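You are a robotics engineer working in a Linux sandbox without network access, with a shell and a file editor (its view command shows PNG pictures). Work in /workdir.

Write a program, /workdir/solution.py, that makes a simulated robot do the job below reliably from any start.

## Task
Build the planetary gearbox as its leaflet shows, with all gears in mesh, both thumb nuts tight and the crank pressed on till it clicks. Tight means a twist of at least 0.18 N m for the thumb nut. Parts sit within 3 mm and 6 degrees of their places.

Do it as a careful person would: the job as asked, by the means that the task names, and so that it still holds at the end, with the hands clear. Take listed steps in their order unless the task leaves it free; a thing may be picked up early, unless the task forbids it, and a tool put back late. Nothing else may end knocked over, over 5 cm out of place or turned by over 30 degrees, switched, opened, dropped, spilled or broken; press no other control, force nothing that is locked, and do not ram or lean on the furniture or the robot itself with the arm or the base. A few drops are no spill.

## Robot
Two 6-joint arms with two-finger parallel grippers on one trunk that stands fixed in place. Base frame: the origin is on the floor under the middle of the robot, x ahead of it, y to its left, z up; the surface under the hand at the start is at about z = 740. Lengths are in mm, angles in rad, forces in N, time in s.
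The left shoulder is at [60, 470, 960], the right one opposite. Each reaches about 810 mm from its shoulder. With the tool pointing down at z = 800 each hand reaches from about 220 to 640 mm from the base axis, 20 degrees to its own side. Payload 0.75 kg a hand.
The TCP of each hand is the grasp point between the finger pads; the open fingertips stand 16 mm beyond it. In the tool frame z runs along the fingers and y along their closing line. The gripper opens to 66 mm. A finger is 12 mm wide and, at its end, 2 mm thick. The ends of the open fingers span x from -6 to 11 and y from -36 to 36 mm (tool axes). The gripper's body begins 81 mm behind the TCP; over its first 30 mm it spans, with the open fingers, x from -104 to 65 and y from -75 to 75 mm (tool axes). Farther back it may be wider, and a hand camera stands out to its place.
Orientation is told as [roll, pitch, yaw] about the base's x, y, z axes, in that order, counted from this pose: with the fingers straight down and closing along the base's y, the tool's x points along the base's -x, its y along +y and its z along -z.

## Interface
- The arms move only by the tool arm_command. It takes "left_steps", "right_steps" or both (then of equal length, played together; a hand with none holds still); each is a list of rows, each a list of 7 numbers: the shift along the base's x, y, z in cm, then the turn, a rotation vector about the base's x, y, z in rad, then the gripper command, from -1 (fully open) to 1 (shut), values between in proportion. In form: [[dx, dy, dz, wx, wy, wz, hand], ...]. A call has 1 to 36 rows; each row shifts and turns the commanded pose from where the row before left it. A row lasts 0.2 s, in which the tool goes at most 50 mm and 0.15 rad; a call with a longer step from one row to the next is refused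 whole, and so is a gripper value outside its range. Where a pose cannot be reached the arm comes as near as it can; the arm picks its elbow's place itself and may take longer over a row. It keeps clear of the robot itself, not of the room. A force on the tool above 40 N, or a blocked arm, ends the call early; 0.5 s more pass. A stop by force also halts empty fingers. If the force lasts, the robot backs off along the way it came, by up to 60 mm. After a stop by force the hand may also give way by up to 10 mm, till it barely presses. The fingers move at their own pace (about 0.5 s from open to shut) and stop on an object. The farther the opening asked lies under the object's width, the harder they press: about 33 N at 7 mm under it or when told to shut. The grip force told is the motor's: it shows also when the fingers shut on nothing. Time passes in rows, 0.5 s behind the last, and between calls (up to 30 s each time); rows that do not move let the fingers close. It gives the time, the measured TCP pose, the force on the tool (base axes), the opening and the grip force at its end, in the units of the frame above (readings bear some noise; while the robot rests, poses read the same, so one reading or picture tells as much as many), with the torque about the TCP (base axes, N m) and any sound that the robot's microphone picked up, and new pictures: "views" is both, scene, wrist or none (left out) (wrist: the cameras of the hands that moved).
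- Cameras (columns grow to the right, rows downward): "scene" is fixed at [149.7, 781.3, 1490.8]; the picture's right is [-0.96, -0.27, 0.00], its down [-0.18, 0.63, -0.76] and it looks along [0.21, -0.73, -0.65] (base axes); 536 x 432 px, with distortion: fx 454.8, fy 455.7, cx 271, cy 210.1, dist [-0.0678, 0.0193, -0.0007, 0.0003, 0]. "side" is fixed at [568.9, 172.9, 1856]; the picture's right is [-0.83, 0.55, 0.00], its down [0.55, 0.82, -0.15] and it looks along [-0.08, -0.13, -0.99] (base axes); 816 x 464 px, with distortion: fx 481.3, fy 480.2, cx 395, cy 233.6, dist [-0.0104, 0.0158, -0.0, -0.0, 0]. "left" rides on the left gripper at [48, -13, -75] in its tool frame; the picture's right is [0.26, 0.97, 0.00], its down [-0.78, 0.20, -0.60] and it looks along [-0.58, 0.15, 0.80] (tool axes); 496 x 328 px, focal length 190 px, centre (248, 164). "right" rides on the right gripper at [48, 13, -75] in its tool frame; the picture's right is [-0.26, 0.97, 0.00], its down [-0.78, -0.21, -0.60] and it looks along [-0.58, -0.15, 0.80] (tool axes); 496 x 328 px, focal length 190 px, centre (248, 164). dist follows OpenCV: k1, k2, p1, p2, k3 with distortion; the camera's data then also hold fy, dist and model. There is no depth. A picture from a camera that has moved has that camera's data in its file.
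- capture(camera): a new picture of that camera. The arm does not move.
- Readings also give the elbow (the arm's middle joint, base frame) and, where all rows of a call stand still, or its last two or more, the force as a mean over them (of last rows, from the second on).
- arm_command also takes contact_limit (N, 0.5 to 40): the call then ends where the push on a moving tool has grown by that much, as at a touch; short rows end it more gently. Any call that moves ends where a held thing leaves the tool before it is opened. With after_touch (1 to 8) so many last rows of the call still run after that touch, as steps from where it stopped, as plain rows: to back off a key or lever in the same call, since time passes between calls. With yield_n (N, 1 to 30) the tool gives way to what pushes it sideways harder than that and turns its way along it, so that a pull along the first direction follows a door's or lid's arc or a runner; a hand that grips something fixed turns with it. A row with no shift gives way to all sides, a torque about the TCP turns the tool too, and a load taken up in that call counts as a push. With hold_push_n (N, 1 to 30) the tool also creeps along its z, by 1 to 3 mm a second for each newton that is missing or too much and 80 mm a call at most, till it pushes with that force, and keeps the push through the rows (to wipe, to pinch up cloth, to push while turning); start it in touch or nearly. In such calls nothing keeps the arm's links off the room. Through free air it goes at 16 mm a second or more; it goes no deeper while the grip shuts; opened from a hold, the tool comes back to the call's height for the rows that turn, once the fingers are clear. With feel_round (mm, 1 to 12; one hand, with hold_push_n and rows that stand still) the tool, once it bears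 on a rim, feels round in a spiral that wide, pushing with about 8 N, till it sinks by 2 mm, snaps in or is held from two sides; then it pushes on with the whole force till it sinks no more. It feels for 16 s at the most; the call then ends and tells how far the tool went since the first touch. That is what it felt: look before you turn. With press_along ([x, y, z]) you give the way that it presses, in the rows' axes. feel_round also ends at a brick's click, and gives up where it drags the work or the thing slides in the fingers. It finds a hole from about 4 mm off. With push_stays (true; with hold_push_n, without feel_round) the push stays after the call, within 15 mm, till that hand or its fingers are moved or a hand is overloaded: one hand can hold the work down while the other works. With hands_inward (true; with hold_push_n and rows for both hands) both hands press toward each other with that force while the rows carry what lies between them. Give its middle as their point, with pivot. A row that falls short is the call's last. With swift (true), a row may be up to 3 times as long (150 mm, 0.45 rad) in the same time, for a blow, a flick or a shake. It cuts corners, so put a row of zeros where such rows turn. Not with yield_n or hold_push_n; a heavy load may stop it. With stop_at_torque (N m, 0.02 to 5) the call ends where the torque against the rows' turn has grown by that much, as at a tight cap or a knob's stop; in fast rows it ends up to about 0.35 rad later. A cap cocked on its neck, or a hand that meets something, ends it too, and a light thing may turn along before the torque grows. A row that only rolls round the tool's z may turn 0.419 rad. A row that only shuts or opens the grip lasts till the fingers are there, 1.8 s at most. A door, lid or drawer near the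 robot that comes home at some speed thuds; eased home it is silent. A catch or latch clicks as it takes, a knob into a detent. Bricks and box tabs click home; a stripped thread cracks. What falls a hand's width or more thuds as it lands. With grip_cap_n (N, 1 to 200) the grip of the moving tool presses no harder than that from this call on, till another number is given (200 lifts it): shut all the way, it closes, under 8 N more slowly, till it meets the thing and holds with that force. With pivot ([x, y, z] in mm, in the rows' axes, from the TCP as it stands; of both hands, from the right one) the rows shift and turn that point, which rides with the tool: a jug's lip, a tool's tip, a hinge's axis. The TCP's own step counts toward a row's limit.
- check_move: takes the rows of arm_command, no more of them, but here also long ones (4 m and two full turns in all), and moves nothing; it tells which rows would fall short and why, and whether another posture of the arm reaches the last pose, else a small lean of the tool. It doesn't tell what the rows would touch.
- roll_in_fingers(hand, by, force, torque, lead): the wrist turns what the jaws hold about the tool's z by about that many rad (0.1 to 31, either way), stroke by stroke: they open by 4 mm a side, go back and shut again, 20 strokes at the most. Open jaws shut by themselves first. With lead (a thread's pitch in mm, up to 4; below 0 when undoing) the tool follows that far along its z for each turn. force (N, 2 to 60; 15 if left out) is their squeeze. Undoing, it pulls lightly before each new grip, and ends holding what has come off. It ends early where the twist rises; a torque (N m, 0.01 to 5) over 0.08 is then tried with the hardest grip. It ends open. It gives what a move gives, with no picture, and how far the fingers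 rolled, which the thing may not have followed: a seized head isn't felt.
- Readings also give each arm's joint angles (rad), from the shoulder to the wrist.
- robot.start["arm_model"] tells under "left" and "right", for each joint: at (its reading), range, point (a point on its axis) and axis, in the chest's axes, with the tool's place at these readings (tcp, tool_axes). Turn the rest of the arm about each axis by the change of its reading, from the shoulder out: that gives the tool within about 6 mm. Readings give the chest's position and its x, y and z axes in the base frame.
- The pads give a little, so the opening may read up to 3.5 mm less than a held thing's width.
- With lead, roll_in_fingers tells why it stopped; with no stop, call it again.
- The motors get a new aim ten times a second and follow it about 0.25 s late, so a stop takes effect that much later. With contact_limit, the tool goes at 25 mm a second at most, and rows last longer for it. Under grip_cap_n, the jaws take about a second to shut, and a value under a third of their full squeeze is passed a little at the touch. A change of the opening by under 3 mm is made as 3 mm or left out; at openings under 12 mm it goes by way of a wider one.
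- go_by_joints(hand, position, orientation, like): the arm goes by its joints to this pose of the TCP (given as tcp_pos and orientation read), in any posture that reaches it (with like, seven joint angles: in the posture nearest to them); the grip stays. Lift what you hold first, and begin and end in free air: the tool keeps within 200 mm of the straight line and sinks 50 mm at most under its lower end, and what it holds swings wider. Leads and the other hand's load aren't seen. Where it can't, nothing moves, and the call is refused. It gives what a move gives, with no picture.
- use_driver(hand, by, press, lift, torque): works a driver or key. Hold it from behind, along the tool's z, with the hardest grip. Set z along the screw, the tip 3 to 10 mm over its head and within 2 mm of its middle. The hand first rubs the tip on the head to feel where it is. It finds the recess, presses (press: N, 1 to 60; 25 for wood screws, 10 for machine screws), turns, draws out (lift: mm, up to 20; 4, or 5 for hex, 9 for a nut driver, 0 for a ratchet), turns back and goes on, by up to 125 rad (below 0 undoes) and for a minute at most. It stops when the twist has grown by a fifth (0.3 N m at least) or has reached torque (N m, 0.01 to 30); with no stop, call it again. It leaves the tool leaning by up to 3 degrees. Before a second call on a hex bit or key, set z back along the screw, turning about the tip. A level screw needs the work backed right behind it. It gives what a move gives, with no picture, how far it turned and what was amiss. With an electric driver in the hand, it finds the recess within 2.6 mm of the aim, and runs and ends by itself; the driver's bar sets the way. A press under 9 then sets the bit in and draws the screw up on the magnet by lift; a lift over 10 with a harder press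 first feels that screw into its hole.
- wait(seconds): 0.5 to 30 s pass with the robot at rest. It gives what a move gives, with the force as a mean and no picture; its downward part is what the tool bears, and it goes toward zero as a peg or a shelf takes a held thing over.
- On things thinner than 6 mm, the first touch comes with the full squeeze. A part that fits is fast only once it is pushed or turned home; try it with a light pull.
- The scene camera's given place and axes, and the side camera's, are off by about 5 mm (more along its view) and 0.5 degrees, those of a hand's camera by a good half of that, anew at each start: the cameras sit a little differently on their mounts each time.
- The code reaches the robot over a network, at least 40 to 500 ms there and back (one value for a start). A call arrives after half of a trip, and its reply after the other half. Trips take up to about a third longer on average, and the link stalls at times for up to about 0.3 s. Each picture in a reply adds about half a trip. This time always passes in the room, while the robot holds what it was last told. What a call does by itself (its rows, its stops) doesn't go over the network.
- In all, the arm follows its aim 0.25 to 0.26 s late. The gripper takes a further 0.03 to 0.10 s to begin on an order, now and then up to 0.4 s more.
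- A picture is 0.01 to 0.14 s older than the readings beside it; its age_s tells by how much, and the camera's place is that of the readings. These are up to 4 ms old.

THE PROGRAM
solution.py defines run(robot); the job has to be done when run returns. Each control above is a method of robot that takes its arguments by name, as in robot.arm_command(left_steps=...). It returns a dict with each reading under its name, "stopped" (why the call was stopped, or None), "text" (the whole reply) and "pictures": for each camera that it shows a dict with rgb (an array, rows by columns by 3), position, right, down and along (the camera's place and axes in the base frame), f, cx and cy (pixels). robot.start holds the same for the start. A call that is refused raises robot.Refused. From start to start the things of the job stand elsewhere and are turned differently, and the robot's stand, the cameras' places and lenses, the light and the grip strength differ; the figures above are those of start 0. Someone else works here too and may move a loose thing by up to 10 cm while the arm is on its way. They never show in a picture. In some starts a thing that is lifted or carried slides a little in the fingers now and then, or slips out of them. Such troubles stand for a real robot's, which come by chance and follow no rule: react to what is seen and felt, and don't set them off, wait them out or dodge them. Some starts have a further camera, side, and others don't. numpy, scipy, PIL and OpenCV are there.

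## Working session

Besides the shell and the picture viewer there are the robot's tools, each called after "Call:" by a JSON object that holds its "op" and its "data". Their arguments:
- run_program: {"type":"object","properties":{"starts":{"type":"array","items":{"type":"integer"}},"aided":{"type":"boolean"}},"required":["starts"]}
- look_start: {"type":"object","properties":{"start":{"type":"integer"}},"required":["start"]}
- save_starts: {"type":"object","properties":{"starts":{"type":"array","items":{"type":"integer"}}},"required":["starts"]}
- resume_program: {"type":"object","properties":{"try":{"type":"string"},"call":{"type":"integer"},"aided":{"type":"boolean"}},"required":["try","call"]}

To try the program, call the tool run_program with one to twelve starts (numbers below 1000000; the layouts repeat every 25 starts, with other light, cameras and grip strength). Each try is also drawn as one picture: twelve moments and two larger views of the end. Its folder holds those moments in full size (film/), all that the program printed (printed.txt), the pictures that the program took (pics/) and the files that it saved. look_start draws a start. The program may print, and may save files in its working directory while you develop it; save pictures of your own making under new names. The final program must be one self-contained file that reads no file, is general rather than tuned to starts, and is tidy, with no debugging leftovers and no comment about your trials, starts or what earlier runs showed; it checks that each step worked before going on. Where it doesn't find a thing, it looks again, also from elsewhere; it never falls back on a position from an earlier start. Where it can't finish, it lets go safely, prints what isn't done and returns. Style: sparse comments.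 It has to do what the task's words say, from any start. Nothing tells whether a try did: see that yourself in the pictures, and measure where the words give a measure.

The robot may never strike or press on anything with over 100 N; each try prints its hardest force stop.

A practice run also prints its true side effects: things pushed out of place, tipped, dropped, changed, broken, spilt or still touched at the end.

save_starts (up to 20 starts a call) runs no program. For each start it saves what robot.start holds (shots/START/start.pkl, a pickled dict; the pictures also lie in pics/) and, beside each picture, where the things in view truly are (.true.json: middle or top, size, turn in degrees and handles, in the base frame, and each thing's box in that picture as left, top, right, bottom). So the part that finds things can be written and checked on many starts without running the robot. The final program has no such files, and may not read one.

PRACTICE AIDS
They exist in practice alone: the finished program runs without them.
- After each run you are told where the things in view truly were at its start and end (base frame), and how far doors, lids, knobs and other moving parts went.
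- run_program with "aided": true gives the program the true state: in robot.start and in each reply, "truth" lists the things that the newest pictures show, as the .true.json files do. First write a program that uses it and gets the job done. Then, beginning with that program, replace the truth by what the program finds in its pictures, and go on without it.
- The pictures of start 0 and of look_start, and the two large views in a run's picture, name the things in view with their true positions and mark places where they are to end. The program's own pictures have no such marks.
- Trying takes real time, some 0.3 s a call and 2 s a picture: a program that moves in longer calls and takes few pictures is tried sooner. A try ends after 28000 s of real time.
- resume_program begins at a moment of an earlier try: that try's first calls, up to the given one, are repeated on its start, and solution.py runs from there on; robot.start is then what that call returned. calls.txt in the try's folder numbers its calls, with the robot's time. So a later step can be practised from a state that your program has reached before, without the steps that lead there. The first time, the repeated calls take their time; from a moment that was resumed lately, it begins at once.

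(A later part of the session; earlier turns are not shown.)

```bash
cd /workdir && cat src/d_vision.py src/e_arm.py
```

```text
# ---------------------------------------------------------------- pictures

def ramp(x, low, high):
    return np.clip((x - low) / (high - low), 0, 1)


def sample(image, uv):
    flat = uv.reshape(len(uv), -1, 2).astype(np.float32)
    out = cv2.remap(image, flat, None, cv2.INTER_LINEAR, borderMode=cv2.BORDER_REPLICATE)
    return out.reshape(uv.shape[:-1] + image.shape[2:])


def slopes(image):
    return np.dstack([cv2.Sobel(image, cv2.CV_32F, 1, 0), cv2.Sobel(image, cv2.CV_32F, 0, 1)]) / 8


class Picture:
    """A picture, white balanced so that the table top reads 1."""

    def __init__(self, shot):
        self.shot, self.arm, self.q = shot, None, None
        self.read = pose(shot["position"], np.c_[shot["right"], shot["down"], shot["along"]])
        self.f, self.centre = shot["f"], np.array([shot["cx"], shot["cy"]]) - 0.5
        self.raw = shot["rgb"].astype(np.float32)
        self.size = np.array(self.raw.shape[1::-1])
        self.free = np.ones(self.raw.shape[:2], np.float32)
        self.balance(self.raw[::3, ::3].reshape(-1, 3))

    def balance(self, pixels):
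        level = pixels.mean(1)
        grey = pixels[(np.ptp(pixels, axis=1) < 0.22 * level) & (level > 75) & (level < 235)]
        self.rgb = self.raw / (np.median(grey, 0) if len(grey) > 100 else np.full(3, 150, np.float32))
        self._paints = {}

    @property
    def eye(self):
        return self.arm.eye(self.q)

    def project(self, Q):
        return Q[..., :2] / np.maximum(Q[..., 2:], 1.0) * self.f + self.centre

    def rays(self, uv):
        uv = (np.asarray(uv, float) - self.centre) / self.f
        return unit(np.concatenate([uv, np.ones(uv.shape[:-1] + (1,))], -1))

    def inside(self, uv, margin=2):
        return ((uv > margin) & (uv < self.size - 1 - margin)).all(-1)

    def hide(self, points):
        uv = self.project(apply(inv(self.eye), points))
        cv2.fillConvexPoly(self.free, cv2.convexHull(np.clip(uv, -3000, 3000).astype(np.int32)), 0)

    def paint(self, name):
        """How much each pixel looks like that paint, from 0 to 1."""
        if name not in self._paints:
            r, g, b = cv2.split(cv2.GaussianBlur(self.rgb, (0, 0), 0.6))
            top = np.maximum(np.maximum(r, g), b) + 0.08
            low = np.minimum(np.minimum(r, g), b)
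            hue, tint = (g - b) / np.maximum(r - b, 0.02), (top - 0.08 - low) / top
            self._paints[name] = {
                "yellow": lambda: ramp((r - b) / top, 0.18, 0.38) * ramp(hue, 0.48, 0.6) * ramp(hue, 1.2, 1.05),
                "orange": lambda: ramp((r - b) / top, 0.25, 0.45) * ramp(hue, 0.15, 0.24) * ramp(hue, 0.58, 0.48),
                "red": lambda: ramp((r - g) / top, 0.15, 0.33) * ramp(hue, 0.24, 0.14),
                "green": lambda: ramp((g - r) / top, 0.12, 0.28) * ramp((g - b) / top, 0.08, 0.18),
                "blue": lambda: ramp((b - r) / top, 0.2, 0.38) * ramp((b - g) / top, 0.1, 0.2),
                "black": lambda: ramp(top, 0.9, 0.65) * ramp(tint, 0.4, 0.25),
                "paper": lambda: ramp(low, 1.12, 1.3),
                "table": lambda: ramp(low, 0.5, 0.65) * ramp(low, 1.35, 1.18) * ramp(tint, 0.25, 0.15),
                "metal": lambda: cv2.dilate(ramp(norm(slopes(g), axis=2), 0.012, 0.04), np.ones((3, 3)))
                * ramp(cv2.blur(tint, (5, 5)), 0.26, 0.16) * ramp(cv2.blur(g, (7, 7)), 0.55, 0.7),
            }[name]().astype(np.float32)
        return self._paints[name]


class Edges:
    """The places across a model's edges where the picture has an edge."""
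    STEP, PEAKS = 0.5, 4

    def __init__(self, pic, T, parts, screens, reach):
        eye, found, whole = inv(T)[:3, 3], [], 1
        for shape, place in parts:
            P, along, out, border = shape.outline(apply(inv(place), eye))
            P, along, out = apply(place, P), along @ place[:3, :3].T, out @ place[:3, :3].T
            Q, whole = apply(T, P), whole + len(P)
            uv = pic.project(Q)
            keep = pic.inside(uv, 3) & (Q[:, 2] > 15)
            if keep.any():
                keep &= sample(pic.free, uv[:, None])[:, 0] > 0.5
            for other, spot in [*parts, *screens]:
                if spot is not place and keep.any():
                    back = inv(spot)
                    keep[keep] = ~other.blocks_rays(apply(back, eye), apply(back, P[keep] + 0.7 * out[keep]))
            if keep.any():
                P, uv = P[keep], uv[keep]
                t = unit(pic.project(apply(T, P + 0.1 * along[keep])) - uv)
                n = t[:, ::-1] * [1, -1]
                n *= np.sign(((pic.project(apply(T, P + 0.1 * out[keep])) - uv) * n).sum(1) + 1e-9)[:, None]
                found.append((P, uv, n, *self._peaks(pic, uv, n, t, reach, shape.paint, border[keep])))
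        self.count = sum(len(f[0]) for f in found)
        self.share = self.count / whole
        if found:
            self.P, self.uv, self.n, self.at, self.power, self.worth = map(np.concatenate, zip(*found))

    def _peaks(self, pic, uv, n, t, reach, paint, border):
        s = np.arange(-reach - 2, reach + 2.1, self.STEP)
        line = uv[:, None] + s[:, None] * n[:, None]
        colour = sum(sample(pic.rgb, line + k * t[:, None]) for k in (-0.7, 0, 0.7)) / 3
        slope = norm(colour[:, 2:] - colour[:, :-2], axis=2) / (2 * self.STEP * np.sqrt(3))
        slope = cv2.GaussianBlur(slope, (5, 1), 0.9)[:, 2:-2]
        power = slope ** 2 / (slope ** 2 + (0.035 * (colour[:, 3:-3].mean(2) + 0.3)) ** 2)
        worth = np.ones(len(uv))
        if paint:
            like = sample(pic.paint(paint), line)
            within, beyond = like[:, :-6], like[:, 6:]
            power *= np.where(border[:, None], 0.05 + 0.95 * within * (1 - 0.75 * beyond),
                              0.05 + 0.95 * np.maximum(within, beyond))
            worth[~border] = 0.6
        power *= (sample(pic.free, line[:, 3:-3]) > 0.5) & pic.inside(line[:, 3:-3], 1)
        a, b, c = slope[:, :-2], slope[:, 1:-1], slope[:, 2:]
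        power = power[:, 1:-1] * ((b > a) & (b >= c)) * (0.5 + 0.5 * b / (b.max(1, keepdims=True) + 1e-6))
        at = s[4:-4] + self.STEP * np.clip(0.5 * (a - c) / np.minimum(a - 2 * b + c, -1e-9), -1, 1)
        best = np.argsort(-power, axis=1)[:, :self.PEAKS]
        return np.take_along_axis(at, best, 1), np.take_along_axis(power, best, 1), worth

    def pull(self, pic, T, width):
        """Residuals across the edges at pose T, their weights and their Jacobian."""
        Q = apply(T, self.P)
        gap = self.at - ((pic.project(Q) - self.uv) * self.n).sum(1)[:, None]
        w = self.power * np.exp(-0.5 * (gap / width) ** 2)
        mass = w.sum(1)
        residual = (w * gap).sum(1) / (mass + 1e-9)
        g = np.c_[self.n, -(self.n * Q[:, :2]).sum(1) / Q[:, 2]] * (pic.f / Q[:, 2:]) @ T[:3, :3]
        return residual, self.worth * 1.2 * mass / (mass + 0.2), np.c_[g, np.cross(self.P, g)], w.max(1)


class Fit:
    def __init__(self, T, score=0.0, count=0, share=0.0, info=None):
        self.T, self.score, self.count, self.share = T, score, count, share
        self.info = np.zeros((6, 6)) if info is None else info


def fit_pose(pic, parts, T, spread, screens=(), reaches=(8, 4, 2), prior=None):
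    """Fits rigidly joined (shape, place) parts to a picture. T takes their frame to the
    camera's; spread is its doubt in mm and rad along their axes. The screens, given in
    the camera's frame, only hide."""
    prior = T if prior is None else prior
    stiff = np.diag(np.asarray(spread, float) ** -2.0)
    for reach in reaches:
        edges = Edges(pic, T, parts, [(s, inv(T) @ place) for s, place in screens], reach + 1)
        if edges.count < 12:
            return Fit(T)
        for width in np.maximum(reach * np.array([0.6, 0.6, 0.5, 0.4, 0.3, 0.3]), 0.7):
            r, w, J, near = edges.pull(pic, T, width)
            w = w / (1 + 0.4 * width ** 2)
            info = J.T @ (J * w[:, None])
            T = nudged(T, np.linalg.solve(info + stiff, J.T @ (w * r) + stiff @ offset(T, prior)))
    near = edges.pull(pic, T, 0.9)[3]
    return Fit(T, float(np.average(near, weights=edges.worth)), edges.count, edges.share, info)



# ---------------------------------------------------------------- the hand

OPEN, TIP = 66.0, 16.0
SEEN_AT = np.array([0.0, -0.48, 1.0])


def prism(profile, y0, y1):
    return np.array([[x, y, z] for y in (y0, y1) for x, z in profile], float)


# Convex blocks in the tool's axes; a finger's y counts from its pad.
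FINGER = [np.vstack([prism([(-2.5, 16), (8, 16)], 0, 1.6), prism([(-21.5, -40), (19.5, -40)], 5.3, 25)]),
          prism([(19, -39), (25, -47), (27.6, -52), (27.6, -57), (24, -60.5), (19, -61), (-24, -61), (-21.5, -40)], 6, 25),
          prism([(20, -60), (22, -78), (-24, -78), (-24, -60)], 6, 26)]
BODY = [prism([(-40, -79), (40, -79), (40, -150), (-40, -150)], -76, 76),
        prism([(-104, -81), (-40, -81), (-40, -150), (-110, -150)], -28, 28),
        prism([(38, -70), (66, -78), (70, -130), (38, -130)], -36, 36)]
FINGER_PLANES, BODY_PLANES = ([np.unique(ConvexHull(b).equations.round(4), axis=0) for b in part] for part in (FINGER, BODY))


def hand_gap(T, width, points, enough=15.0):
    """How far the points stay from the hand with its tool at T."""
    P = apply(inv(T), points)
    P[:, 1] = np.abs(P[:, 1])
    beside = P[(P[:, 1] < width / 2 + 26 + enough) & (np.abs(P[:, 0]) < 28 + enough) & (P[:, 2] < TIP + enough)] - [0, width / 2, 0]
    behind = P[P[:, 2] < enough - 70]
    low = apply(T, np.vstack(BODY))[:, 2].min() - TABLE - 10
    return min(low, *((Q @ planes[:, :3].T + planes[:, 3]).max(1).min(initial=enough)
                      for Q, blocks in ((beside, FINGER_PLANES), (behind, BODY_PLANES)) for planes in blocks))


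class FingerLines:
    """The long straight edges of the open fingers, as the hand's camera sees them."""
    paint = "black"

    def __init__(self, width):
        rows = []
        for a, b, out in (([8.95, 3.07, 12], [15.5, 16.69, -20], 1), ([-4.07, 0.6, 11], [-18.15, 4.34, -30], -1)):
            for side in (-1, 1):
                P = (np.linspace(a, b, 32) + [0, width / 2, 0]) * [1, side, 1]
                rows.append(np.c_[P, np.tile(np.r_[unit(P[-1] - P[0]), out, 0.5 * out * side, 0], (32, 1))])
        self.rows = np.vstack(rows)

    def outline(self, eye):
        return self.rows[:, :3], self.rows[:, 3:6], self.rows[:, 6:], np.ones(len(self.rows), bool)


# ---------------------------------------------------------------- the arms

class Arm:
    """One arm. Poses are true ones as far as its calibration knows; q are joint readings."""
    LOW = np.array([-2.9, -1.7, 0.4, -2.9, 0.16, -2.98])
    HIGH = np.array([2.9, 1.15, 2.95, 2.9, 2.12, 2.98])
    SAG = np.array([0, 20, 9, 0, 0, 0]) * 1e-3
    PLAY = np.array([7, 14, 4, 3, 3, 5]) * 1e-3
    # Doubts of the calibration: joint zeros, the shoulder's place, the hand's seat.
    DOUBT = np.r_[np.full(6, 2.5 * DEG), np.full(3, 3.0), np.full(3, 1.5), np.full(3, 0.4 * DEG)]

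    def __init__(self, robot, name):
        self.robot, self.name = robot, name
        self.side = -1 if name == "left" else 1
        self.shoulder = np.array([60.0, -470.0 * self.side, 960.0])
        self.errors = np.zeros(len(self.DOUBT))
        self.grip, self.held, self.carried = -1.0, None, None
        self.take(robot.start)
        self.mount = self.told_mount = inv(self.reading) @ Picture(robot.start["pictures"][name]).read
        self.lag = np.array([self.SAG + self.PLAY, self.SAG - self.PLAY])
        self.forget_aim()

    def take(self, reply):
        turn = Rotation.from_euler("xyz", reply[self.name + "_orientation"]).as_matrix()
        self.reading = pose(reply[self.name + "_tcp_pos"], turn @ DOWN)
        self.q = self.joints(self.reading)
        self.width = reply[self.name + "_gripper_width"]
        self.force = np.array(reply[self.name + "_ft_force"])
        self.twist = -np.dot(reply[self.name + "_ft_torque"], self.reading[:3, 2])
        self.reply = reply

    def forget_aim(self):
        self.aim = self.q - self.lag.mean(0)
        self.way = np.zeros(6)

    def forward(self, q):
        R = rot_z(self.side * q[0]) @ rot_y(q[1])
        p = self.shoulder + R @ [60, 0, 300]
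        R = R @ rot_y(q[2])
        wrist = p + 300 * R[:, 2]
        R = R @ rot_z(self.side * q[3]) @ rot_y(q[4]) @ rot_z(self.side * q[5])
        return pose(wrist + 200 * R[:, 2], R)

    def joints(self, T):
        w = T[:3, 3] - 200 * T[:3, 2] - self.shoulder
        upper, crook = np.hypot(60, 300), np.arctan2(60, 300)
        bend = np.arccos(np.clip((w @ w - upper ** 2 - 300 ** 2) / (600 * upper), -1, 1))
        lift = np.arctan2(norm(w[:2]), w[2]) - np.arctan2(300 * np.sin(bend), upper + 300 * np.cos(bend))
        M = (rot_z(heading(w)) @ rot_y(lift + bend)).T @ T[:3, :3]
        return np.array([self.side * heading(w), lift - crook, bend + crook, self.side * heading(M[:, 2]),
                         np.arccos(np.clip(M[2, 2], -1, 1)), self.side * np.arctan2(M[2, 1], -M[2, 0])])

    def tool_at(self, q, errors=None):
        e = self.errors if errors is None else errors
        return nudged(shifted(self.forward(q + e[:6]), e[6:9]), e[9:15])

    @property
    def tool(self):
        return self.tool_at(self.q)

    def solve(self, T):
        e = self.errors
        return self.joints(shifted(T, -e[6:9]) @ inv(nudged(np.eye(4), e[9:15]))) - e[:6]

    def room(self, T):
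        """How far the joints stay from their ends at T, in rad; below zero it is out of reach."""
        q = self.solve(T)
        return min((q - self.LOW).min(), (self.HIGH - q).min())

    def path(self, poses, pace):
        """Joint readings row by row, straight from pose to pose and eased at both ends."""
        rows, q0 = [], self.q
        for T in poses:
            q1 = self.solve(T)
            p0, p1 = self.forward(q0)[:3, 3], self.forward(q1)[:3, 3]
            turn = max(norm(offset(self.forward(q0), self.forward(q1))[3:]), abs(q1[5] - q0[5]))
            n = int(max(norm(p1 - p0) / pace, turn / 0.11)) + 1
            steps = np.r_[0.4, np.ones(n - 1), 0.7, 0.3] if n > 1 else np.ones(1)
            for s in np.cumsum(steps) / steps.sum():
                rows.append(self.joints(pose(p0 + s * (p1 - p0), self.forward(q0 + s * (q1 - q0))[:3, :3])))
            q0 = q1
        return rows

    def go(self, *poses, pace=32.0, free=True, **options):
        """Moves through the poses, aiming beyond each joint's friction. Tells why it stopped, if it did."""
        aims, last, way = [], self.q, np.zeros(6)
        for q in self.path(poses, pace):
            moves = np.abs(q - last) > 4e-4
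            way = np.where(moves, np.sign(q - last), way)
            last = np.where(moves, q, last)
            aims.append(q - self.lag.mean(0) + way * (self.lag[0] - self.lag[1]) / 2)
        before = self.q
        stopped = self.play(aims, **options)
        if free and not stopped:
            self.learn(way, np.abs(self.q - before).max() > 0.05)
        return stopped

    def learn(self, way, far):
        for j in np.flatnonzero(way):
            k = int(way[j] > 0)
            miss = self.q[j] - self.aim[j] - self.lag[k, j]
            self.lag[k, j] += miss * (0.8 if far else 0.5)
            self.lag[1 - k, j] += miss * (0.8 if far else 0.25)
        middle = self.lag.mean(0)
        play = np.clip((self.lag[0] - self.lag[1]) / 2, 0.4 * self.PLAY, 1.8 * self.PLAY)
        self.lag = np.array([middle + play, middle - play])

    def play(self, aims, still=1, **options):
        rows, A = [], self.forward(self.aim)
        for q in aims:
            B = self.forward(q)
            shift, turn = B[:3, 3] - A[:3, 3], rotvec(B[:3, :3] @ A[:3, :3].T)
            n = int(max(norm(shift) / 48, norm(turn) / 0.145)) + 1
            rows += [[*(shift / n / 10), *(turn / n), self.grip]] * n
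            A = B
        rows += [[0, 0, 0, 0, 0, 0, self.grip]] * still
        for k in range(0, len(rows), 36):
            self.take(self.robot.arm_command(**{self.name + "_steps": rows[k:k + 36]}, **options))
            if self.reply["stopped"]:
                self.forget_aim()
                return self.reply["stopped"]
        self.aim = aims[-1] if aims else self.aim
        return None

    def roll(self, angle, **options):
        """Turns the tool about its z by the last joint alone."""
        n = int(abs(angle) / 0.144) + 1
        return self.play([self.aim + np.eye(6)[5] * self.side * angle * k / n for k in range(1, n + 1)], **options)

    def rolled(self, T, angle):
        """T turned about its z till the last joint stands at that angle."""
        return T @ pose(R=rot_z(angle - self.side * self.solve(T)[5]))

    def relax(self, T=None):
        """Aims so that the arm would rest at T, or where it is, without pushing either way."""
        self.play([(self.q if T is None else self.solve(T)) - self.lag.mean(0)])

    def miss(self, T):
        return T[:3, 3] - self.tool[:3, 3]

    def settle(self, T, across=0.6, height=1.2, tries=5):
        for _ in range(tries):
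            miss = self.miss(T)
            if norm(miss[:2]) < across and abs(miss[2]) < height and norm(offset(self.tool, T)[3:]) < 0.012 + 0.006 * across:
                break
            self.go(T)

    def set_opening(self, width):
        self.grip = float(np.clip(1 - 2 * width / OPEN, -1, 1))

    def open_to(self, width, **options):
        self.set_opening(width)
        return self.play([], still=3, **options)

    def look(self):
        return self.view(self.robot.capture(camera=self.name)["pictures"][self.name])

    def view(self, shot):
        """A picture of the hand's camera, with its place and with the fingers masked."""
        pic = Picture(shot)
        pic.arm, pic.q = self, self.joints(pic.read @ inv(self.told_mount))
        hidden = np.zeros(pic.free.shape, np.uint8)
        for side in (-1, 1):
            for block, margin in zip(FINGER, (4, 9, 12)):
                uv = pic.project(apply(inv(self.mount), (block + [0, self.width / 2, 0]) * [1, side, 1]))
                hull = cv2.convexHull(np.clip(uv, -3000, 3000).round().astype(np.int32))
                cv2.fillConvexPoly(hidden, hull, 1)
                cv2.polylines(hidden, [hull], True, 1, margin)
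        pic.free = 1 - hidden.astype(np.float32)
        v, u = np.nonzero(pic.free[::4, ::4])
        eye = pic.eye
        rays = pic.rays(4 * np.c_[u, v]) @ eye[:3, :3].T
        x = eye[0, 3] + rays[:, 0] * (eye[2, 3] - TABLE) / np.maximum(-rays[:, 2], 1e-3)
        near = (x > 250) & (x < 660)
        if near.sum() > 400:
            pic.balance(pic.raw[4 * v[near], 4 * u[near]])
        return pic

    def eye(self, q, errors=None):
        return self.tool_at(q, errors) @ self.mount

    def find_mount(self, shots):
        """Where the camera sits, from how the open fingers show in its pictures."""
        lines, told = [(FingerLines(self.width), np.eye(4))], inv(self.told_mount)
        spread, found = [3, 3, 3, 0.001, 0.001, 0.001], []
        for shot in shots:
            pic = Picture(shot)
            fits = [fit_pose(pic, lines, nudged(told, [x, y, 0, 0, 0, 0]), spread, reaches=(10, 5, 2), prior=told)
                    for x, y in ((0, 0), (4, 0), (-4, 0), (0, 4), (0, -4))]
            best = max(fits, key=lambda fit: fit.score)
            if best.score > 0.55:
                found.append(offset(told, best.T))
        if found:
            self.mount = inv(nudged(told, np.median(found, 0)))

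    def viewpoint(self, point, distance, turn=0.0, lean=0.0):
        """A tool pose within reach that shows the point clear of the fingers, or None."""
        out = heading(point - self.shoulder)
        for tilt in np.arange(lean, 56 * DEG, 5 * DEG):
            R = rot_z(out) @ rot_y(-tilt) @ rot_z(turn - out) @ DOWN
            T = pose(point - R @ apply(self.mount, distance * unit(SEEN_AT)), R)
            if self.room(T) > 0.05:
                return T
        return None
```

```bash
cd /workdir && cat src/f_find.py
```

```text
# ---------------------------------------------------------------- finding things

AREA = np.array([[200.0, -700.0], [840.0, 620.0]])
GRID = 2.5
LEAFLET_HALF = 212.0


def top_view(pic, image, height, box):
    """The image laid on a level plane, with x down the rows, and where that is valid."""
    x, y = (np.arange(a, b, GRID) for a, b in box.T)
    P = np.dstack([*np.meshgrid(x, y, indexing="ij"), np.full((len(x), len(y)), TABLE + height)])
    eye = pic.eye
    Q = apply(inv(eye), P)
    uv = pic.project(Q)
    steep = eye[2, 3] - P[..., 2] > 0.5 * norm(Q, axis=2)
    valid = (steep & (Q[..., 2] > 20) & pic.inside(uv)) * (sample(pic.free, uv) > 0.9)
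    return sample(image, uv), valid.astype(np.float32)


def correlate(image, kernel):
    return cv2.filter2D(image, -1, kernel.astype(np.float32), borderType=cv2.BORDER_CONSTANT)


def mean_under(image, valid, kernel, least):
    seen = correlate(valid, kernel)
    return np.where(seen > least * kernel.sum(), correlate(image * valid, kernel) / np.maximum(seen, 1e-3), np.nan)


def grid_round(radius, yaw):
    steps = np.arange(-int(radius / GRID), int(radius / GRID) + 1) * GRID
    return np.dstack([*np.meshgrid(steps, steps, indexing="ij"), np.zeros((len(steps),) * 2)]) @ rot_z(yaw)


@functools.lru_cache(None)
def stencil(name, rest, yaw):
    """Masks of a part from above, and of the table round it."""
    shape = SHAPES[name]
    flat = grid_round(norm(np.maximum(-shape.low, shape.high)[:2]) + 22, yaw)
    inside = np.any([shape.holds(apply(inv(RESTS[name][rest]), flat + z * UP)) for z in range(2, 30, 2)], 0)
    away = cv2.distanceTransform((~inside).astype(np.uint8), cv2.DIST_L2, 3) * GRID
    return inside, (away > 7) & (away < 16)


def window(mask, pad):
    i, j = np.nonzero(mask)
    return np.s_[max(i.min() - pad, 0):i.max() + pad, max(j.min() - pad, 0):j.max() + pad]


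def plate_scores(pic, box):
    """How well the picture's edges follow the base plate's outline, for each yaw."""
    grey, valid = top_view(pic, pic.rgb.mean(2), 5, box)
    valid = cv2.erode(valid, np.ones((3, 3)))
    if valid.any():
        part = window(valid, 15)
        dy, dx = cv2.split(slopes(cv2.GaussianBlur(grey[part], (0, 0), 0.7)))
        edge = ((dx + 1j * dy) ** 2 / (dx ** 2 + dy ** 2 + 0.012 ** 2)) * valid[part]
        for yaw in np.arange(0, PI, 7.5 * DEG):
            x, y, _ = np.abs(grid_round(100, yaw)).transpose(2, 0, 1)
            ends, sides = (np.abs(x - 78) < 5) & (y < 52), (np.abs(y - 55) < 5) & (x < 75)
            along = correlate((edge * np.exp(-2j * yaw)).real.astype(np.float32), 1.0 * ends - sides)
            yield part, 0, yaw, 1.8 * along / (ends | sides).sum()


def stencil_scores(pic, name, box):
    """How well the picture's paint fills the part's outline with bare table round it."""
    layers = np.dstack([pic.paint(SHAPES[name].paint or "metal"), pic.paint("table")])
    layers, valid = top_view(pic, layers, min(0.6 * SHAPES[name].high[2], 14), box)
    solid = cv2.erode(layers[..., 0] * valid, np.ones((3, 3))) > 0.6
    if solid.sum() > 8:
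        part = window(solid, len(stencil(name, 0, 0.0)[0]) // 2)
        paint, table = cv2.split(layers[part])
        yaws = np.arange(0, PERIOD[name], 12 * DEG) if PERIOD[name] > 1 else [0.0]
        for rest, yaw in itertools.product(range(len(RESTS[name])), yaws):
            inside, outside = stencil(name, rest, yaw)
            clutter = mean_under(paint + 0.6 * (1 - table), valid[part], outside, 0.35)
            yield part, rest, yaw, mean_under(paint, valid[part], inside, 0.55) - clutter


def candidates(pic, name, box):
    """Rough footings at which the picture may show such a part."""
    best = np.zeros((*np.ceil((box[1] - box[0]) / GRID).astype(int), 3))
    for part, rest, yaw, score in plate_scores(pic, box) if name == "base" else stencil_scores(pic, name, box):
        better = score > best[part][..., 0]
        best[part][better] = np.c_[score[better], np.tile([rest, yaw], (better.sum(), 1))]
    clear = int(max(SHAPES[name].high[0], 22) / GRID)
    for _ in range(COUNT[name] + 2):
        i, j = np.unravel_index(best[..., 0].argmax(), best.shape[:2])
        score, rest, yaw = best[i, j]
        if score < 0.45:
            break
        yield flat_pose(*(box[0] + GRID * np.array([i, j])), yaw=yaw), int(rest), score
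        best[max(i - clear, 0):i + clear + 1, max(j - clear, 0):j + clear + 1, 0] = 0


class Sighting:
    """A part on the table in one picture; the fit is that of its footing, a level frame."""

    def __init__(self, pic, name, rest, fit):
        self.arm, self.q, self.name, self.rest, self.fit = pic.arm, pic.q, name, rest, fit
        self.weight = max(fit.score - 0.3, 0) * fit.share * min(1.0, 250 / norm(fit.T[:3, 3]))

    @property
    def T(self):
        return self.arm.eye(self.q) @ self.fit.T

    @property
    def spot(self):
        """Where the line of sight meets the table."""
        eye, p = self.arm.eye(self.q)[:3, 3], self.T[:3, 3]
        return (eye + (p - eye) * (eye[2] - TABLE) / (eye[2] - p[2]))[:2]


def sight(pic, name, footing, rest, doubt, reaches=(7, 4, 2), screens=()):
    """The best fit of a part near that footing; doubt is that of its height, in mm."""
    parts, back = [(SHAPES[name], RESTS[name][rest])], inv(pic.eye)
    spread = [20, 20, doubt, doubt * 0.006, doubt * 0.006, 0.3]
    turns = (0, -0.17, 0.17) if PERIOD[name] == PI / 6 else (0,)
    screens = [(shape, back @ T) for shape, T in screens]
    fits = [fit_pose(pic, parts, back @ footing @ pose(R=rot_z(a)), spread, screens, reaches) for a in turns]
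    return Sighting(pic, name, rest, max(fits, key=lambda fit: fit.score))


def detect(pic, names, doubt, near=None, within=320.0):
    centre = pic.eye[:2, 3] if near is None else near[:2]
    box = np.clip([centre - within, centre + within], *AREA)
    for name in names:
        for footing, rest, rough in candidates(pic, name, box):
            seen = sight(pic, name, footing, rest, doubt)
            seen.weight *= min(rough, 0.8) / 0.8
            if seen.weight > 0.03:
                yield seen


def gather(sightings, gate):
    """Groups sightings by part, the best supported group first."""
    groups = []
    for seen in sorted(sightings, key=lambda s: -s.weight):
        spot = seen.spot
        for group, centre in groups:
            if group[0].name == seen.name and norm(spot - centre) < gate:
                group.append(seen)
                break
        else:
            groups.append(([seen], spot))
    return sorted((group for group, _ in groups), key=lambda group: -sum(s.weight for s in group))


def choose(groups, wanted):
    """The best groups, so many of each name, that don't stand in one another. Painted parts go first."""
    chosen = []
    for group in sorted(groups, key=lambda g: g[0].name in ("sun", "bearing")):
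        name, T = group[0].name, group[0].T
        if sum(g[0].name == name for g in chosen) < wanted.get(name, 0) and not any(overlap(name, T, g[0].name, g[0].T) for g in chosen):
            chosen.append(group)
    return chosen


def overlap(name, T, other, U):
    def covers(name, T, point):
        p = apply(inv(T), point)[:2]
        return ((p > SHAPES[name].low[:2] - 8) & (p < SHAPES[name].high[:2] + 8)).all()
    return covers(name, T, U[:3, 3]) or covers(other, U, T[:3, 3])


def calibrate(arms, groups, rounds=4):
    """Finds the arms' errors from groups of sightings of parts that stood still. Gives their footings."""
    m = len(Arm.DOUBT)
    places = np.array([[*g[0].spot, yaw_of(g[0].T)] for g in groups])
    for k in range(rounds):
        size = m * len(arms) + places.size
        H = np.diag(np.r_[np.tile(Arm.DOUBT, len(arms)), np.tile([100, 100, 1.0], len(groups))] ** -2.0)
        b = -H @ np.r_[np.concatenate([arm.errors for arm in arms]), np.zeros(places.size)]
        for i, group in enumerate(groups):
            for seen in (s for s in group if s.rest == group[0].rest):
                arm, T = seen.arm, seen.T
                twist = wrap(yaw_of(T) - places[i, 2], PERIOD[seen.name] or 1e-9)
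                r = offset(flat_pose(*places[i, :2], yaw=yaw_of(T) - twist), T)
                J = np.zeros((6, size))
                first = m * arms.index(arm)
                for j, step in enumerate(np.diag(Arm.DOUBT * 1e-3)):
                    J[:, first + j] = offset(T, arm.eye(seen.q, arm.errors + step) @ seen.fit.T) / step[j]
                first = m * len(arms) + 3 * i
                J[:3, first:first + 2], J[5, first + 2] = -T[:2, :3].T, -1
                local = np.r_[np.full(3, 0.6 + 0.004 * norm(seen.fit.T[:3, 3])), np.full(3, 0.4 * DEG)]
                W = np.linalg.inv(np.linalg.inv(seen.fit.info * 40 / seen.fit.count + 1e-6 * np.eye(6)) + np.diag(local ** 2))
                W /= 1 + (r @ W @ r) / (12 * 4 ** max(rounds - 2 - k, 0))
                H += J.T @ W @ J
                b -= J.T @ W @ r
        step = np.linalg.solve(H, b)
        for a, arm in enumerate(arms):
            arm.errors = arm.errors + step[m * a:m * a + m]
        places += step[m * len(arms):].reshape(-1, 3)
    return [flat_pose(x, y, yaw=yaw) for x, y, yaw in places]


def find_leaflet(pics):
    """The middle of the leaflet's lower edge, with x pointing behind it, or None."""
    views = [top_view(pic, pic.paint("paper"), 0, AREA) for pic in pics]
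    seen = sum(valid for _, valid in views)
    paper = (sum(image * valid for image, valid in views) / np.maximum(seen, 1))[int(350 / GRID):]
    best = 0.25, None
    for yaw in np.arange(-40, 41, 2) * DEG:
        x, y, _ = grid_round(LEAFLET_HALF + 35, yaw).transpose(2, 0, 1)
        on = (x > 0) & (x < 22) & (np.abs(y) < LEAFLET_HALF)
        off = (x > -25) & (x < 10) & (np.abs(y) < LEAFLET_HALF + 25) & ~on
        score = correlate(paper, on / on.sum() - off / off.sum())
        i, j = np.unravel_index(score.argmax(), score.shape)
        if score[i, j] > best[0]:
            best = score[i, j], flat_pose(*(AREA[0] + [350, 0] + GRID * np.array([i, j])), yaw=yaw)
    return best[1]
```

```bash
cd /workdir && cat src/g_bench.py
```

```text
# ---------------------------------------------------------------- the bench

PUT_AREA = np.array([[258.0, -500.0], [640.0, 385.0]])
LEANS = (0, 12, -12, 22, -22, 29, -29, 35, -35, 40, -40, 44, -44)


class Trouble(Exception):
    pass


class Part:
    """A part with its pose T. Once it is built in, seat is its pose on the base."""

    def __init__(self, name, footing, rest=0):
        self.name, self.shape, self.seat = name, SHAPES[name], None
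        self.lay(footing, rest)

    def lay(self, footing, rest):
        self.T, self.rest = footing @ RESTS[self.name][rest], rest

    @property
    def footing(self):
        return self.T @ inv(RESTS[self.name][self.rest])

    @property
    def middle(self):
        return apply(self.T, (self.shape.low + self.shape.high) / 2)

    @property
    def points(self):
        return apply(self.T, self.shape.skin)


def holds(name, rest):
    """Where the fingertips can take a part: their middle, the closing direction and the width."""
    if name == "ring":
        return [(polar(48.6, a) + 10 * UP, a, 11.5) for a in np.arange(5, 360, 10) * DEG if abs(np.sin(a)) > 0.7]
    if name in ("green", "red"):
        height = 13.2 if name == "green" else 15.8
        return [(polar(10.6, a) + height * UP, a, 53.2) for a in np.arange(3) * 2 * PI / 3]
    if name == "bridge":
        return [(np.array([x, 0, 1.5]), PI / 2, 36.0) for x in (0, -20, 20)]
    if name == "crank" and rest:
        side = RESTS[name][rest][1, 2]
        return [(np.array([15.3, 5 * side, 3]), 0.0, 54.5), (np.array([0, 7 * side, 4]), PI / 2, 14.0)]
    if name == "crank":
        return [(np.array([0, 0, 3.5]), PI / 2, 24.0)]
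    height, width = dict(base=(40, 10), bearing=(1.5, 24), planet=(7, 33), sun=(16.5, 18), nut=(4, 25))[name]
    return [(height * UP, a, width) for a in np.arange(15, 180, 30 if name == "planet" else 15) * DEG]


class Grasp:
    """A way to hold a part; T is the tool's pose in the part's frame."""

    def __init__(self, arm, part, middle, closing, width, lean):
        rise = 4 * np.cos(lean) + 5.25 * abs(np.sin(lean))
        pads = pose(middle + rise * UP, rot_z(closing - PI / 2) @ DOWN @ rot_y(lean))
        self.T = inv(RESTS[part.name][part.rest]) @ pads @ pose([0 if part.name == "nut" and not lean else -2.6, 0, 4 - TIP])
        self.arm, self.width, self.lean = arm, width, lean
        self.opening = min(width + 14, OPEN)


class Bench:
    """What is on the table, and how to look at it, pick it up and put it down."""

    def __init__(self, robot):
        self.robot = robot
        self.arms = [Arm(robot, name) for name in ("left", "right")]
        self.parts, self.groups, self.leaflet = [], [], np.zeros((0, 3))
        self.active, self.sweeps = None, 0

    def named(self, name):
        return [part for part in self.parts if part.name == name]

    def obstacles(self, near, without=(), within=190.0):
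        points = np.vstack([self.leaflet] + [part.points for part in self.parts if part not in without])
        return points[norm(points[:, :2] - near[:2], axis=1) < within]

    def screens(self, near, without=()):
        return [(p.shape, p.T) for p in self.parts if p not in without and norm(p.middle - near) < 130]

    # ------------------------------------------------ getting about

    def use(self, arm):
        """Only one arm works at a time; the other waits at its side."""
        if self.active not in (None, arm):
            self.park(self.active)
        self.active = arm

    def park(self, arm):
        self.travel(arm, pose([300, -450 * arm.side, 940], DOWN))

    def aloft(self, arm, T, height):
        T = shifted(T, UP * max(height - T[2, 3], 0))
        for _ in range(40):
            if arm.room(T) > 0 and T[0, 3] < 610:
                break
            T = shifted(T, 6 * unit((arm.shoulder - T[:3, 3]) * [1, 1, 0]))
        return T

    def travel(self, arm, T, **options):
        """Goes to T over everything on the way."""
        a, b = arm.tool[:3, 3], T[:3, 3]
        hang, spread = TIP + 4, 60.0
        if arm.held:
            hang = max(hang, a[2] - apply(arm.tool @ arm.carried, arm.held.shape.skin)[:, 2].min())
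            spread = max(spread, norm(apply(arm.carried, arm.held.shape.skin)[:, :2], axis=1).max())
        points = np.vstack([p.points for p in self.parts if p is not arm.held] + [[*a[:2], TABLE + 25]])
        along = np.clip((points - a)[:, :2] @ (b - a)[:2] / max(norm((b - a)[:2]) ** 2, 1), 0, 1)
        beside = norm((points - a - along[:, None] * (b - a))[:, :2], axis=1)
        height = points[beside < spread + 60, 2].max() + hang + 14
        stopped = arm.go(self.aloft(arm, arm.tool, height), self.aloft(arm, T, height), T, **options)
        if stopped:
            raise Trouble(f"the {arm.name} arm was stopped on its way: {stopped}")

    # ------------------------------------------------ looking

    def scan(self, arm, points, distance=270.0):
        self.use(arm)
        arm.set_opening(OPEN)
        pics = []
        for k, point in enumerate(points):
            T = arm.viewpoint(point, distance, arm.side * (0.6 if k % 2 else 0.16), max(point[0] - 480, 0) * 0.002)
            if T is not None:
                self.travel(arm, T)
                pics.append(arm.look())
        return pics

    def sweep(self):
        pics, shift = [], (0, 45, -45)[self.sweeps % 3]
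        self.sweeps += 1
        for arm in self.arms:
            rows = [(x, 410) for x in range(290, 700, 100)] + [(x, 90) for x in range(690, 200, -100)]
            pics += self.scan(arm, [np.array([x - abs(shift) / 2, shift - arm.side * y - 20, TABLE]) for x, y in rows])
        return pics

    def survey(self):
        """Finds all parts and the leaflet, and calibrates the arms on them."""
        for arm in self.arms:
            self.use(arm)
            arm.open_to(OPEN)
            self.park(arm)
            arm.find_mount([self.robot.start["pictures"][arm.name], arm.look().shot])
        sheet = find_leaflet(self.search(10))
        ys = np.arange(-LEAFLET_HALF - 8, LEAFLET_HALF + 9, 8) if sheet is not None else np.arange(-400, 401, 8)
        face = [[0.55 * z - 3, y, z] for y in ys for z in np.arange(0, 270, 12)]
        self.leaflet = apply(flat_pose(680, 0) if sheet is None else sheet, face)

    def search(self, doubt=3):
        """Looks all over the table for the parts that aren't built in, from new places while some are missing."""
        built = [part for part in self.parts if part.seat is not None]
        wanted = {name: n - sum(part.name == name for part in built) for name, n in COUNT.items()}
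        pics, sightings = [], []
        for _ in range(3):
            for pic in self.sweep():
                if built:
                    pic.hide(np.vstack([part.points for part in built]))
                pics.append(pic)
                sightings += detect(pic, [name for name in wanted if wanted[name]], doubt)
            for gate in (35, 18, 14) if doubt > 5 else (14,):
                groups = choose(gather(sightings, gate), wanted)
                footings = calibrate(self.arms, groups + self.groups)
            if len(groups) == sum(wanted.values()):
                break
        self.parts = built + [Part(g[0].name, footing, g[0].rest) for g, footing in zip(groups, footings)]
        self.groups += groups
        return pics

    def inspect(self, arm, part, reaches=(7, 4, 2), doubt=2.0):
        """Looks for a loose part where it is thought to be, and notes where it is."""
        pic = arm.look()
        seen = sight(pic, part.name, part.footing, part.rest, doubt, reaches, self.screens(part.middle, [part]))
        if seen.fit.score < 0.42 or seen.fit.share < 0.3:
            return None
        part.lay(seen.T, seen.rest)
        return seen

    # ------------------------------------------------ picking and putting

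    def reach_cost(self, arm, T, opening, others, rise=45.0, least=1.5):
        """How awkward it is to bring the hand down to T; infinite where it can't be done."""
        room = min(arm.room(T), arm.room(shifted(T, rise * UP)))
        gap = min(hand_gap(T, opening, others), hand_gap(shifted(T, 45 * UP), OPEN, others)) if room > 0.02 else 0
        return 12 / (gap + 1.5 - least) + 0.1 / room + 0.3 * abs(arm.solve(T)[5]) if gap > least else np.inf

    def grasps(self, part, leans=(0,)):
        """The feasible grasps of a loose part, the best first."""
        others, own, found = self.obstacles(part.middle, [part]), part.points, []
        for arm, (middle, closing, width), flip, lean in itertools.product(self.arms, holds(part.name, part.rest), (0, PI), leans):
            grasp = Grasp(arm, part, middle, closing + flip, width, lean * DEG)
            T = part.T @ grasp.T
            grasp.cost = self.reach_cost(arm, T, grasp.opening, others) + abs(lean) / 15 + 0.02 * norm(middle[:2])
            if grasp.cost < np.inf and hand_gap(T, grasp.opening, own) > 0.5:
                found.append(grasp)
        return sorted(found, key=lambda grasp: grasp.cost)

    def pick(self, part, grasp):
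        """Closes the fingers on the part."""
        arm, planned = grasp.arm, part.T
        self.use(arm)
        arm.set_opening(OPEN)
        self.travel(arm, shifted(part.T @ grasp.T, 45 * UP))
        seen = [self.inspect(arm, part)]
        if not seen[0] or norm(offset(planned, part.T)[:3]) > 15:
            raise Trouble(f"the {part.name} isn't where it was")
        arm.set_opening(grasp.opening)
        for height in (16, 0):
            target = shifted(self.levelled(part, planned) @ grasp.T, height * UP)
            arm.go(target, pace=12)
            arm.settle(target, *((0.7, 1.0) if height == 0 else (1.2, 3.0)))
            seen.append(self.inspect(arm, part, (3, 2), 1.0))
        self.groups.append([s for s in seen if s])
        arm.open_to(0)
        if abs(arm.width - grasp.width) > 5:
            self.let_go(arm, grasp.opening)
            raise Trouble(f"the {part.name} wasn't gripped")
        arm.held, arm.carried = part, inv(arm.tool) @ self.levelled(part, planned)
        arm.carried[1, 3] = inv(grasp.T)[1, 3]

    def levelled(self, part, like):
        """The part's pose, lying flat and turned as much like the given pose as its symmetry allows."""
        footing, rest = part.footing, RESTS[part.name][part.rest]
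        yaw = yaw_of(like @ inv(rest))
        yaw += wrap(yaw_of(footing) - yaw, PERIOD[part.name] or 1e-9)
        return flat_pose(*footing[:3, 3], yaw) @ rest

    def let_go(self, arm, opening, rise=45.0):
        arm.open_to(opening)
        arm.held = None
        arm.go(self.aloft(arm, arm.tool, arm.tool[2, 3] + rise), pace=15)

    def check_hold(self, arm, pic):
        """Refits the held part in the fingers."""
        part = arm.held
        spread = np.r_[np.full(3, 1.0), 0.01, 0.01, 0.05]
        fit = fit_pose(pic, [(part.shape, np.eye(4))], inv(arm.mount) @ arm.carried, spread, reaches=(5, 3, 2))
        if arm.width < 3:
            arm.held = None
            raise Trouble(f"the {part.name} slipped out of the fingers")
        if fit.score > 0.3:
            arm.carried = arm.mount @ fit.T
        part.T = arm.tool @ arm.carried

    def lower(self, arm, T):
        """Lowers the tool to T in short steps, and tells how far above it something stopped it."""
        while True:
            height = max(-arm.miss(T)[2] - 8, -2.5)
            arm.go(shifted(T, height * UP), pace=4, free=False)
            if height < -2 or -arm.miss(T)[2] > height + 4.5:
                return -arm.miss(T)[2]

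    def put(self, arm, T, opening):
        """Puts the held part down on the table, at the pose T."""
        part = arm.held
        self.travel(arm, shifted(T, 25 * UP) @ inv(arm.carried))
        self.check_hold(arm, arm.look())
        self.lower(arm, T @ inv(arm.carried))
        part.T = arm.tool @ arm.carried
        self.let_go(arm, opening)

    def spots(self, part, keep_out, rest):
        """Footings at which the part would lie clear of everything, with their costs."""
        free = np.zeros(((AREA[1] - AREA[0]) / GRID).astype(int), np.uint8)

        def cell(P):
            return tuple(np.moveaxis(np.clip(((P[..., :2] - AREA[0]) / GRID).astype(int), 0, np.array(free.shape) - 1), -1, 0))
        (x0, x1), (y0, y1) = cell(PUT_AREA)
        free[x0:x1, y0:y1] = 1
        for P in [self.leaflet[self.leaflet[:, 2] < TABLE + 130], *keep_out] + [p.points for p in self.parts if p is not part]:
            cv2.fillConvexPoly(free, cv2.convexHull(np.int32(np.c_[cell(P)[::-1]])), 0)
        away = cv2.distanceTransform(free, cv2.DIST_L2, 3) * GRID
        outline = apply(RESTS[part.name][rest], part.shape.skin) * [1, 1, 0]
        outline = outline[np.unique((outline / 8).round(), axis=0, return_index=True)[1]]
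        grid = np.array(list(itertools.product(*(np.arange(a, b, 15) for a, b in PUT_AREA.T))))
        far = np.min([norm(grid - arm.shoulder[:2], axis=1) for arm in self.arms], 0)
        effort = norm(grid - part.T[:2, 3], axis=1) / 300 + np.maximum(far - 530, 0) / 25
        found = []
        for yaw in yaw_of(part.footing) + np.arange(0, 360, 20) * DEG:
            clear = away[cell(grid[:, None] + (outline @ rot_z(yaw).T)[:, :2])].min(1)
            cost = effort + 40 / np.clip(clear, 1, 45) + 0.3 * abs(wrap(yaw - yaw_of(part.footing)))
            found += [(cost[k], flat_pose(*grid[k], yaw=yaw)) for k in np.flatnonzero(clear > 14)]
        return sorted(found, key=lambda pair: pair[0])

    def plan_move(self, part, grasps, keep_out, serves, tips=()):
        """A grasp and a pose to put the part down in, if possible one that serves what comes next.
        With tips it is to stand up there, short of upright by one of these angles."""
        rest, plans = 0 if tips else part.rest, []
        spots = self.spots(part, keep_out, rest)
        for grasp in [g for arm in self.arms for g in [g for g in grasps if g.arm is arm][:4]]:
            ways = [(5 * abs(tip), self.tipped(part, grasp, tip)) for tip in tips] or [(0, RESTS[part.name][rest])]
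            taken = []
            for (cost, footing), (extra, way) in itertools.product(spots, ways):
                T = footing @ way @ grasp.T
                if norm(T[:3, 3] - 200 * T[:3, 2] - grasp.arm.shoulder) > 603 or any(norm(T - U) < 25 for U in taken):
                    continue
                extra += self.reach_cost(grasp.arm, T, grasp.opening, self.obstacles(T[:3, 3], [part])) if grasp.arm.room(T) > 0.02 else np.inf
                if extra < np.inf:
                    plans.append((grasp.cost + cost + extra, grasp, footing, footing @ way))
                    taken.append(T)
                    if len(taken) > 7:
                        break
        if not plans:
            raise Trouble(f"there is no way to move the {part.name}")
        plans.sort(key=lambda plan: plan[0])
        was = part.T, part.rest
        for _, grasp, footing, T in plans[:20] + plans[:1]:
            part.lay(footing, rest)
            if serves(part):
                break
        part.T, part.rest = was
        return grasp, T

    @staticmethod
    def tipped(part, grasp, tip):
        """The part's pose over its footing when it is tipped about its x and rests on an edge or a fingertip."""
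        T = pose(R=rot([tip, 0, 0]))
        lowest = np.vstack([part.shape.skin, apply(grasp.T, [[-2.5, 0, TIP], [8, 0, TIP]])])
        return shifted(T, -UP * apply(T, lowest)[:, 2].min())

    def move_aside(self, part, serves, keep_out=()):
        grasp, T = self.plan_move(part, self.grasps(part, LEANS), keep_out, serves)
        self.pick(part, grasp)
        self.put(grasp.arm, T, grasp.opening)
        part.lay(flat_pose(*part.footing[:2, 3], yaw=yaw_of(part.footing)), part.rest)
        self.inspect(grasp.arm, part)
```

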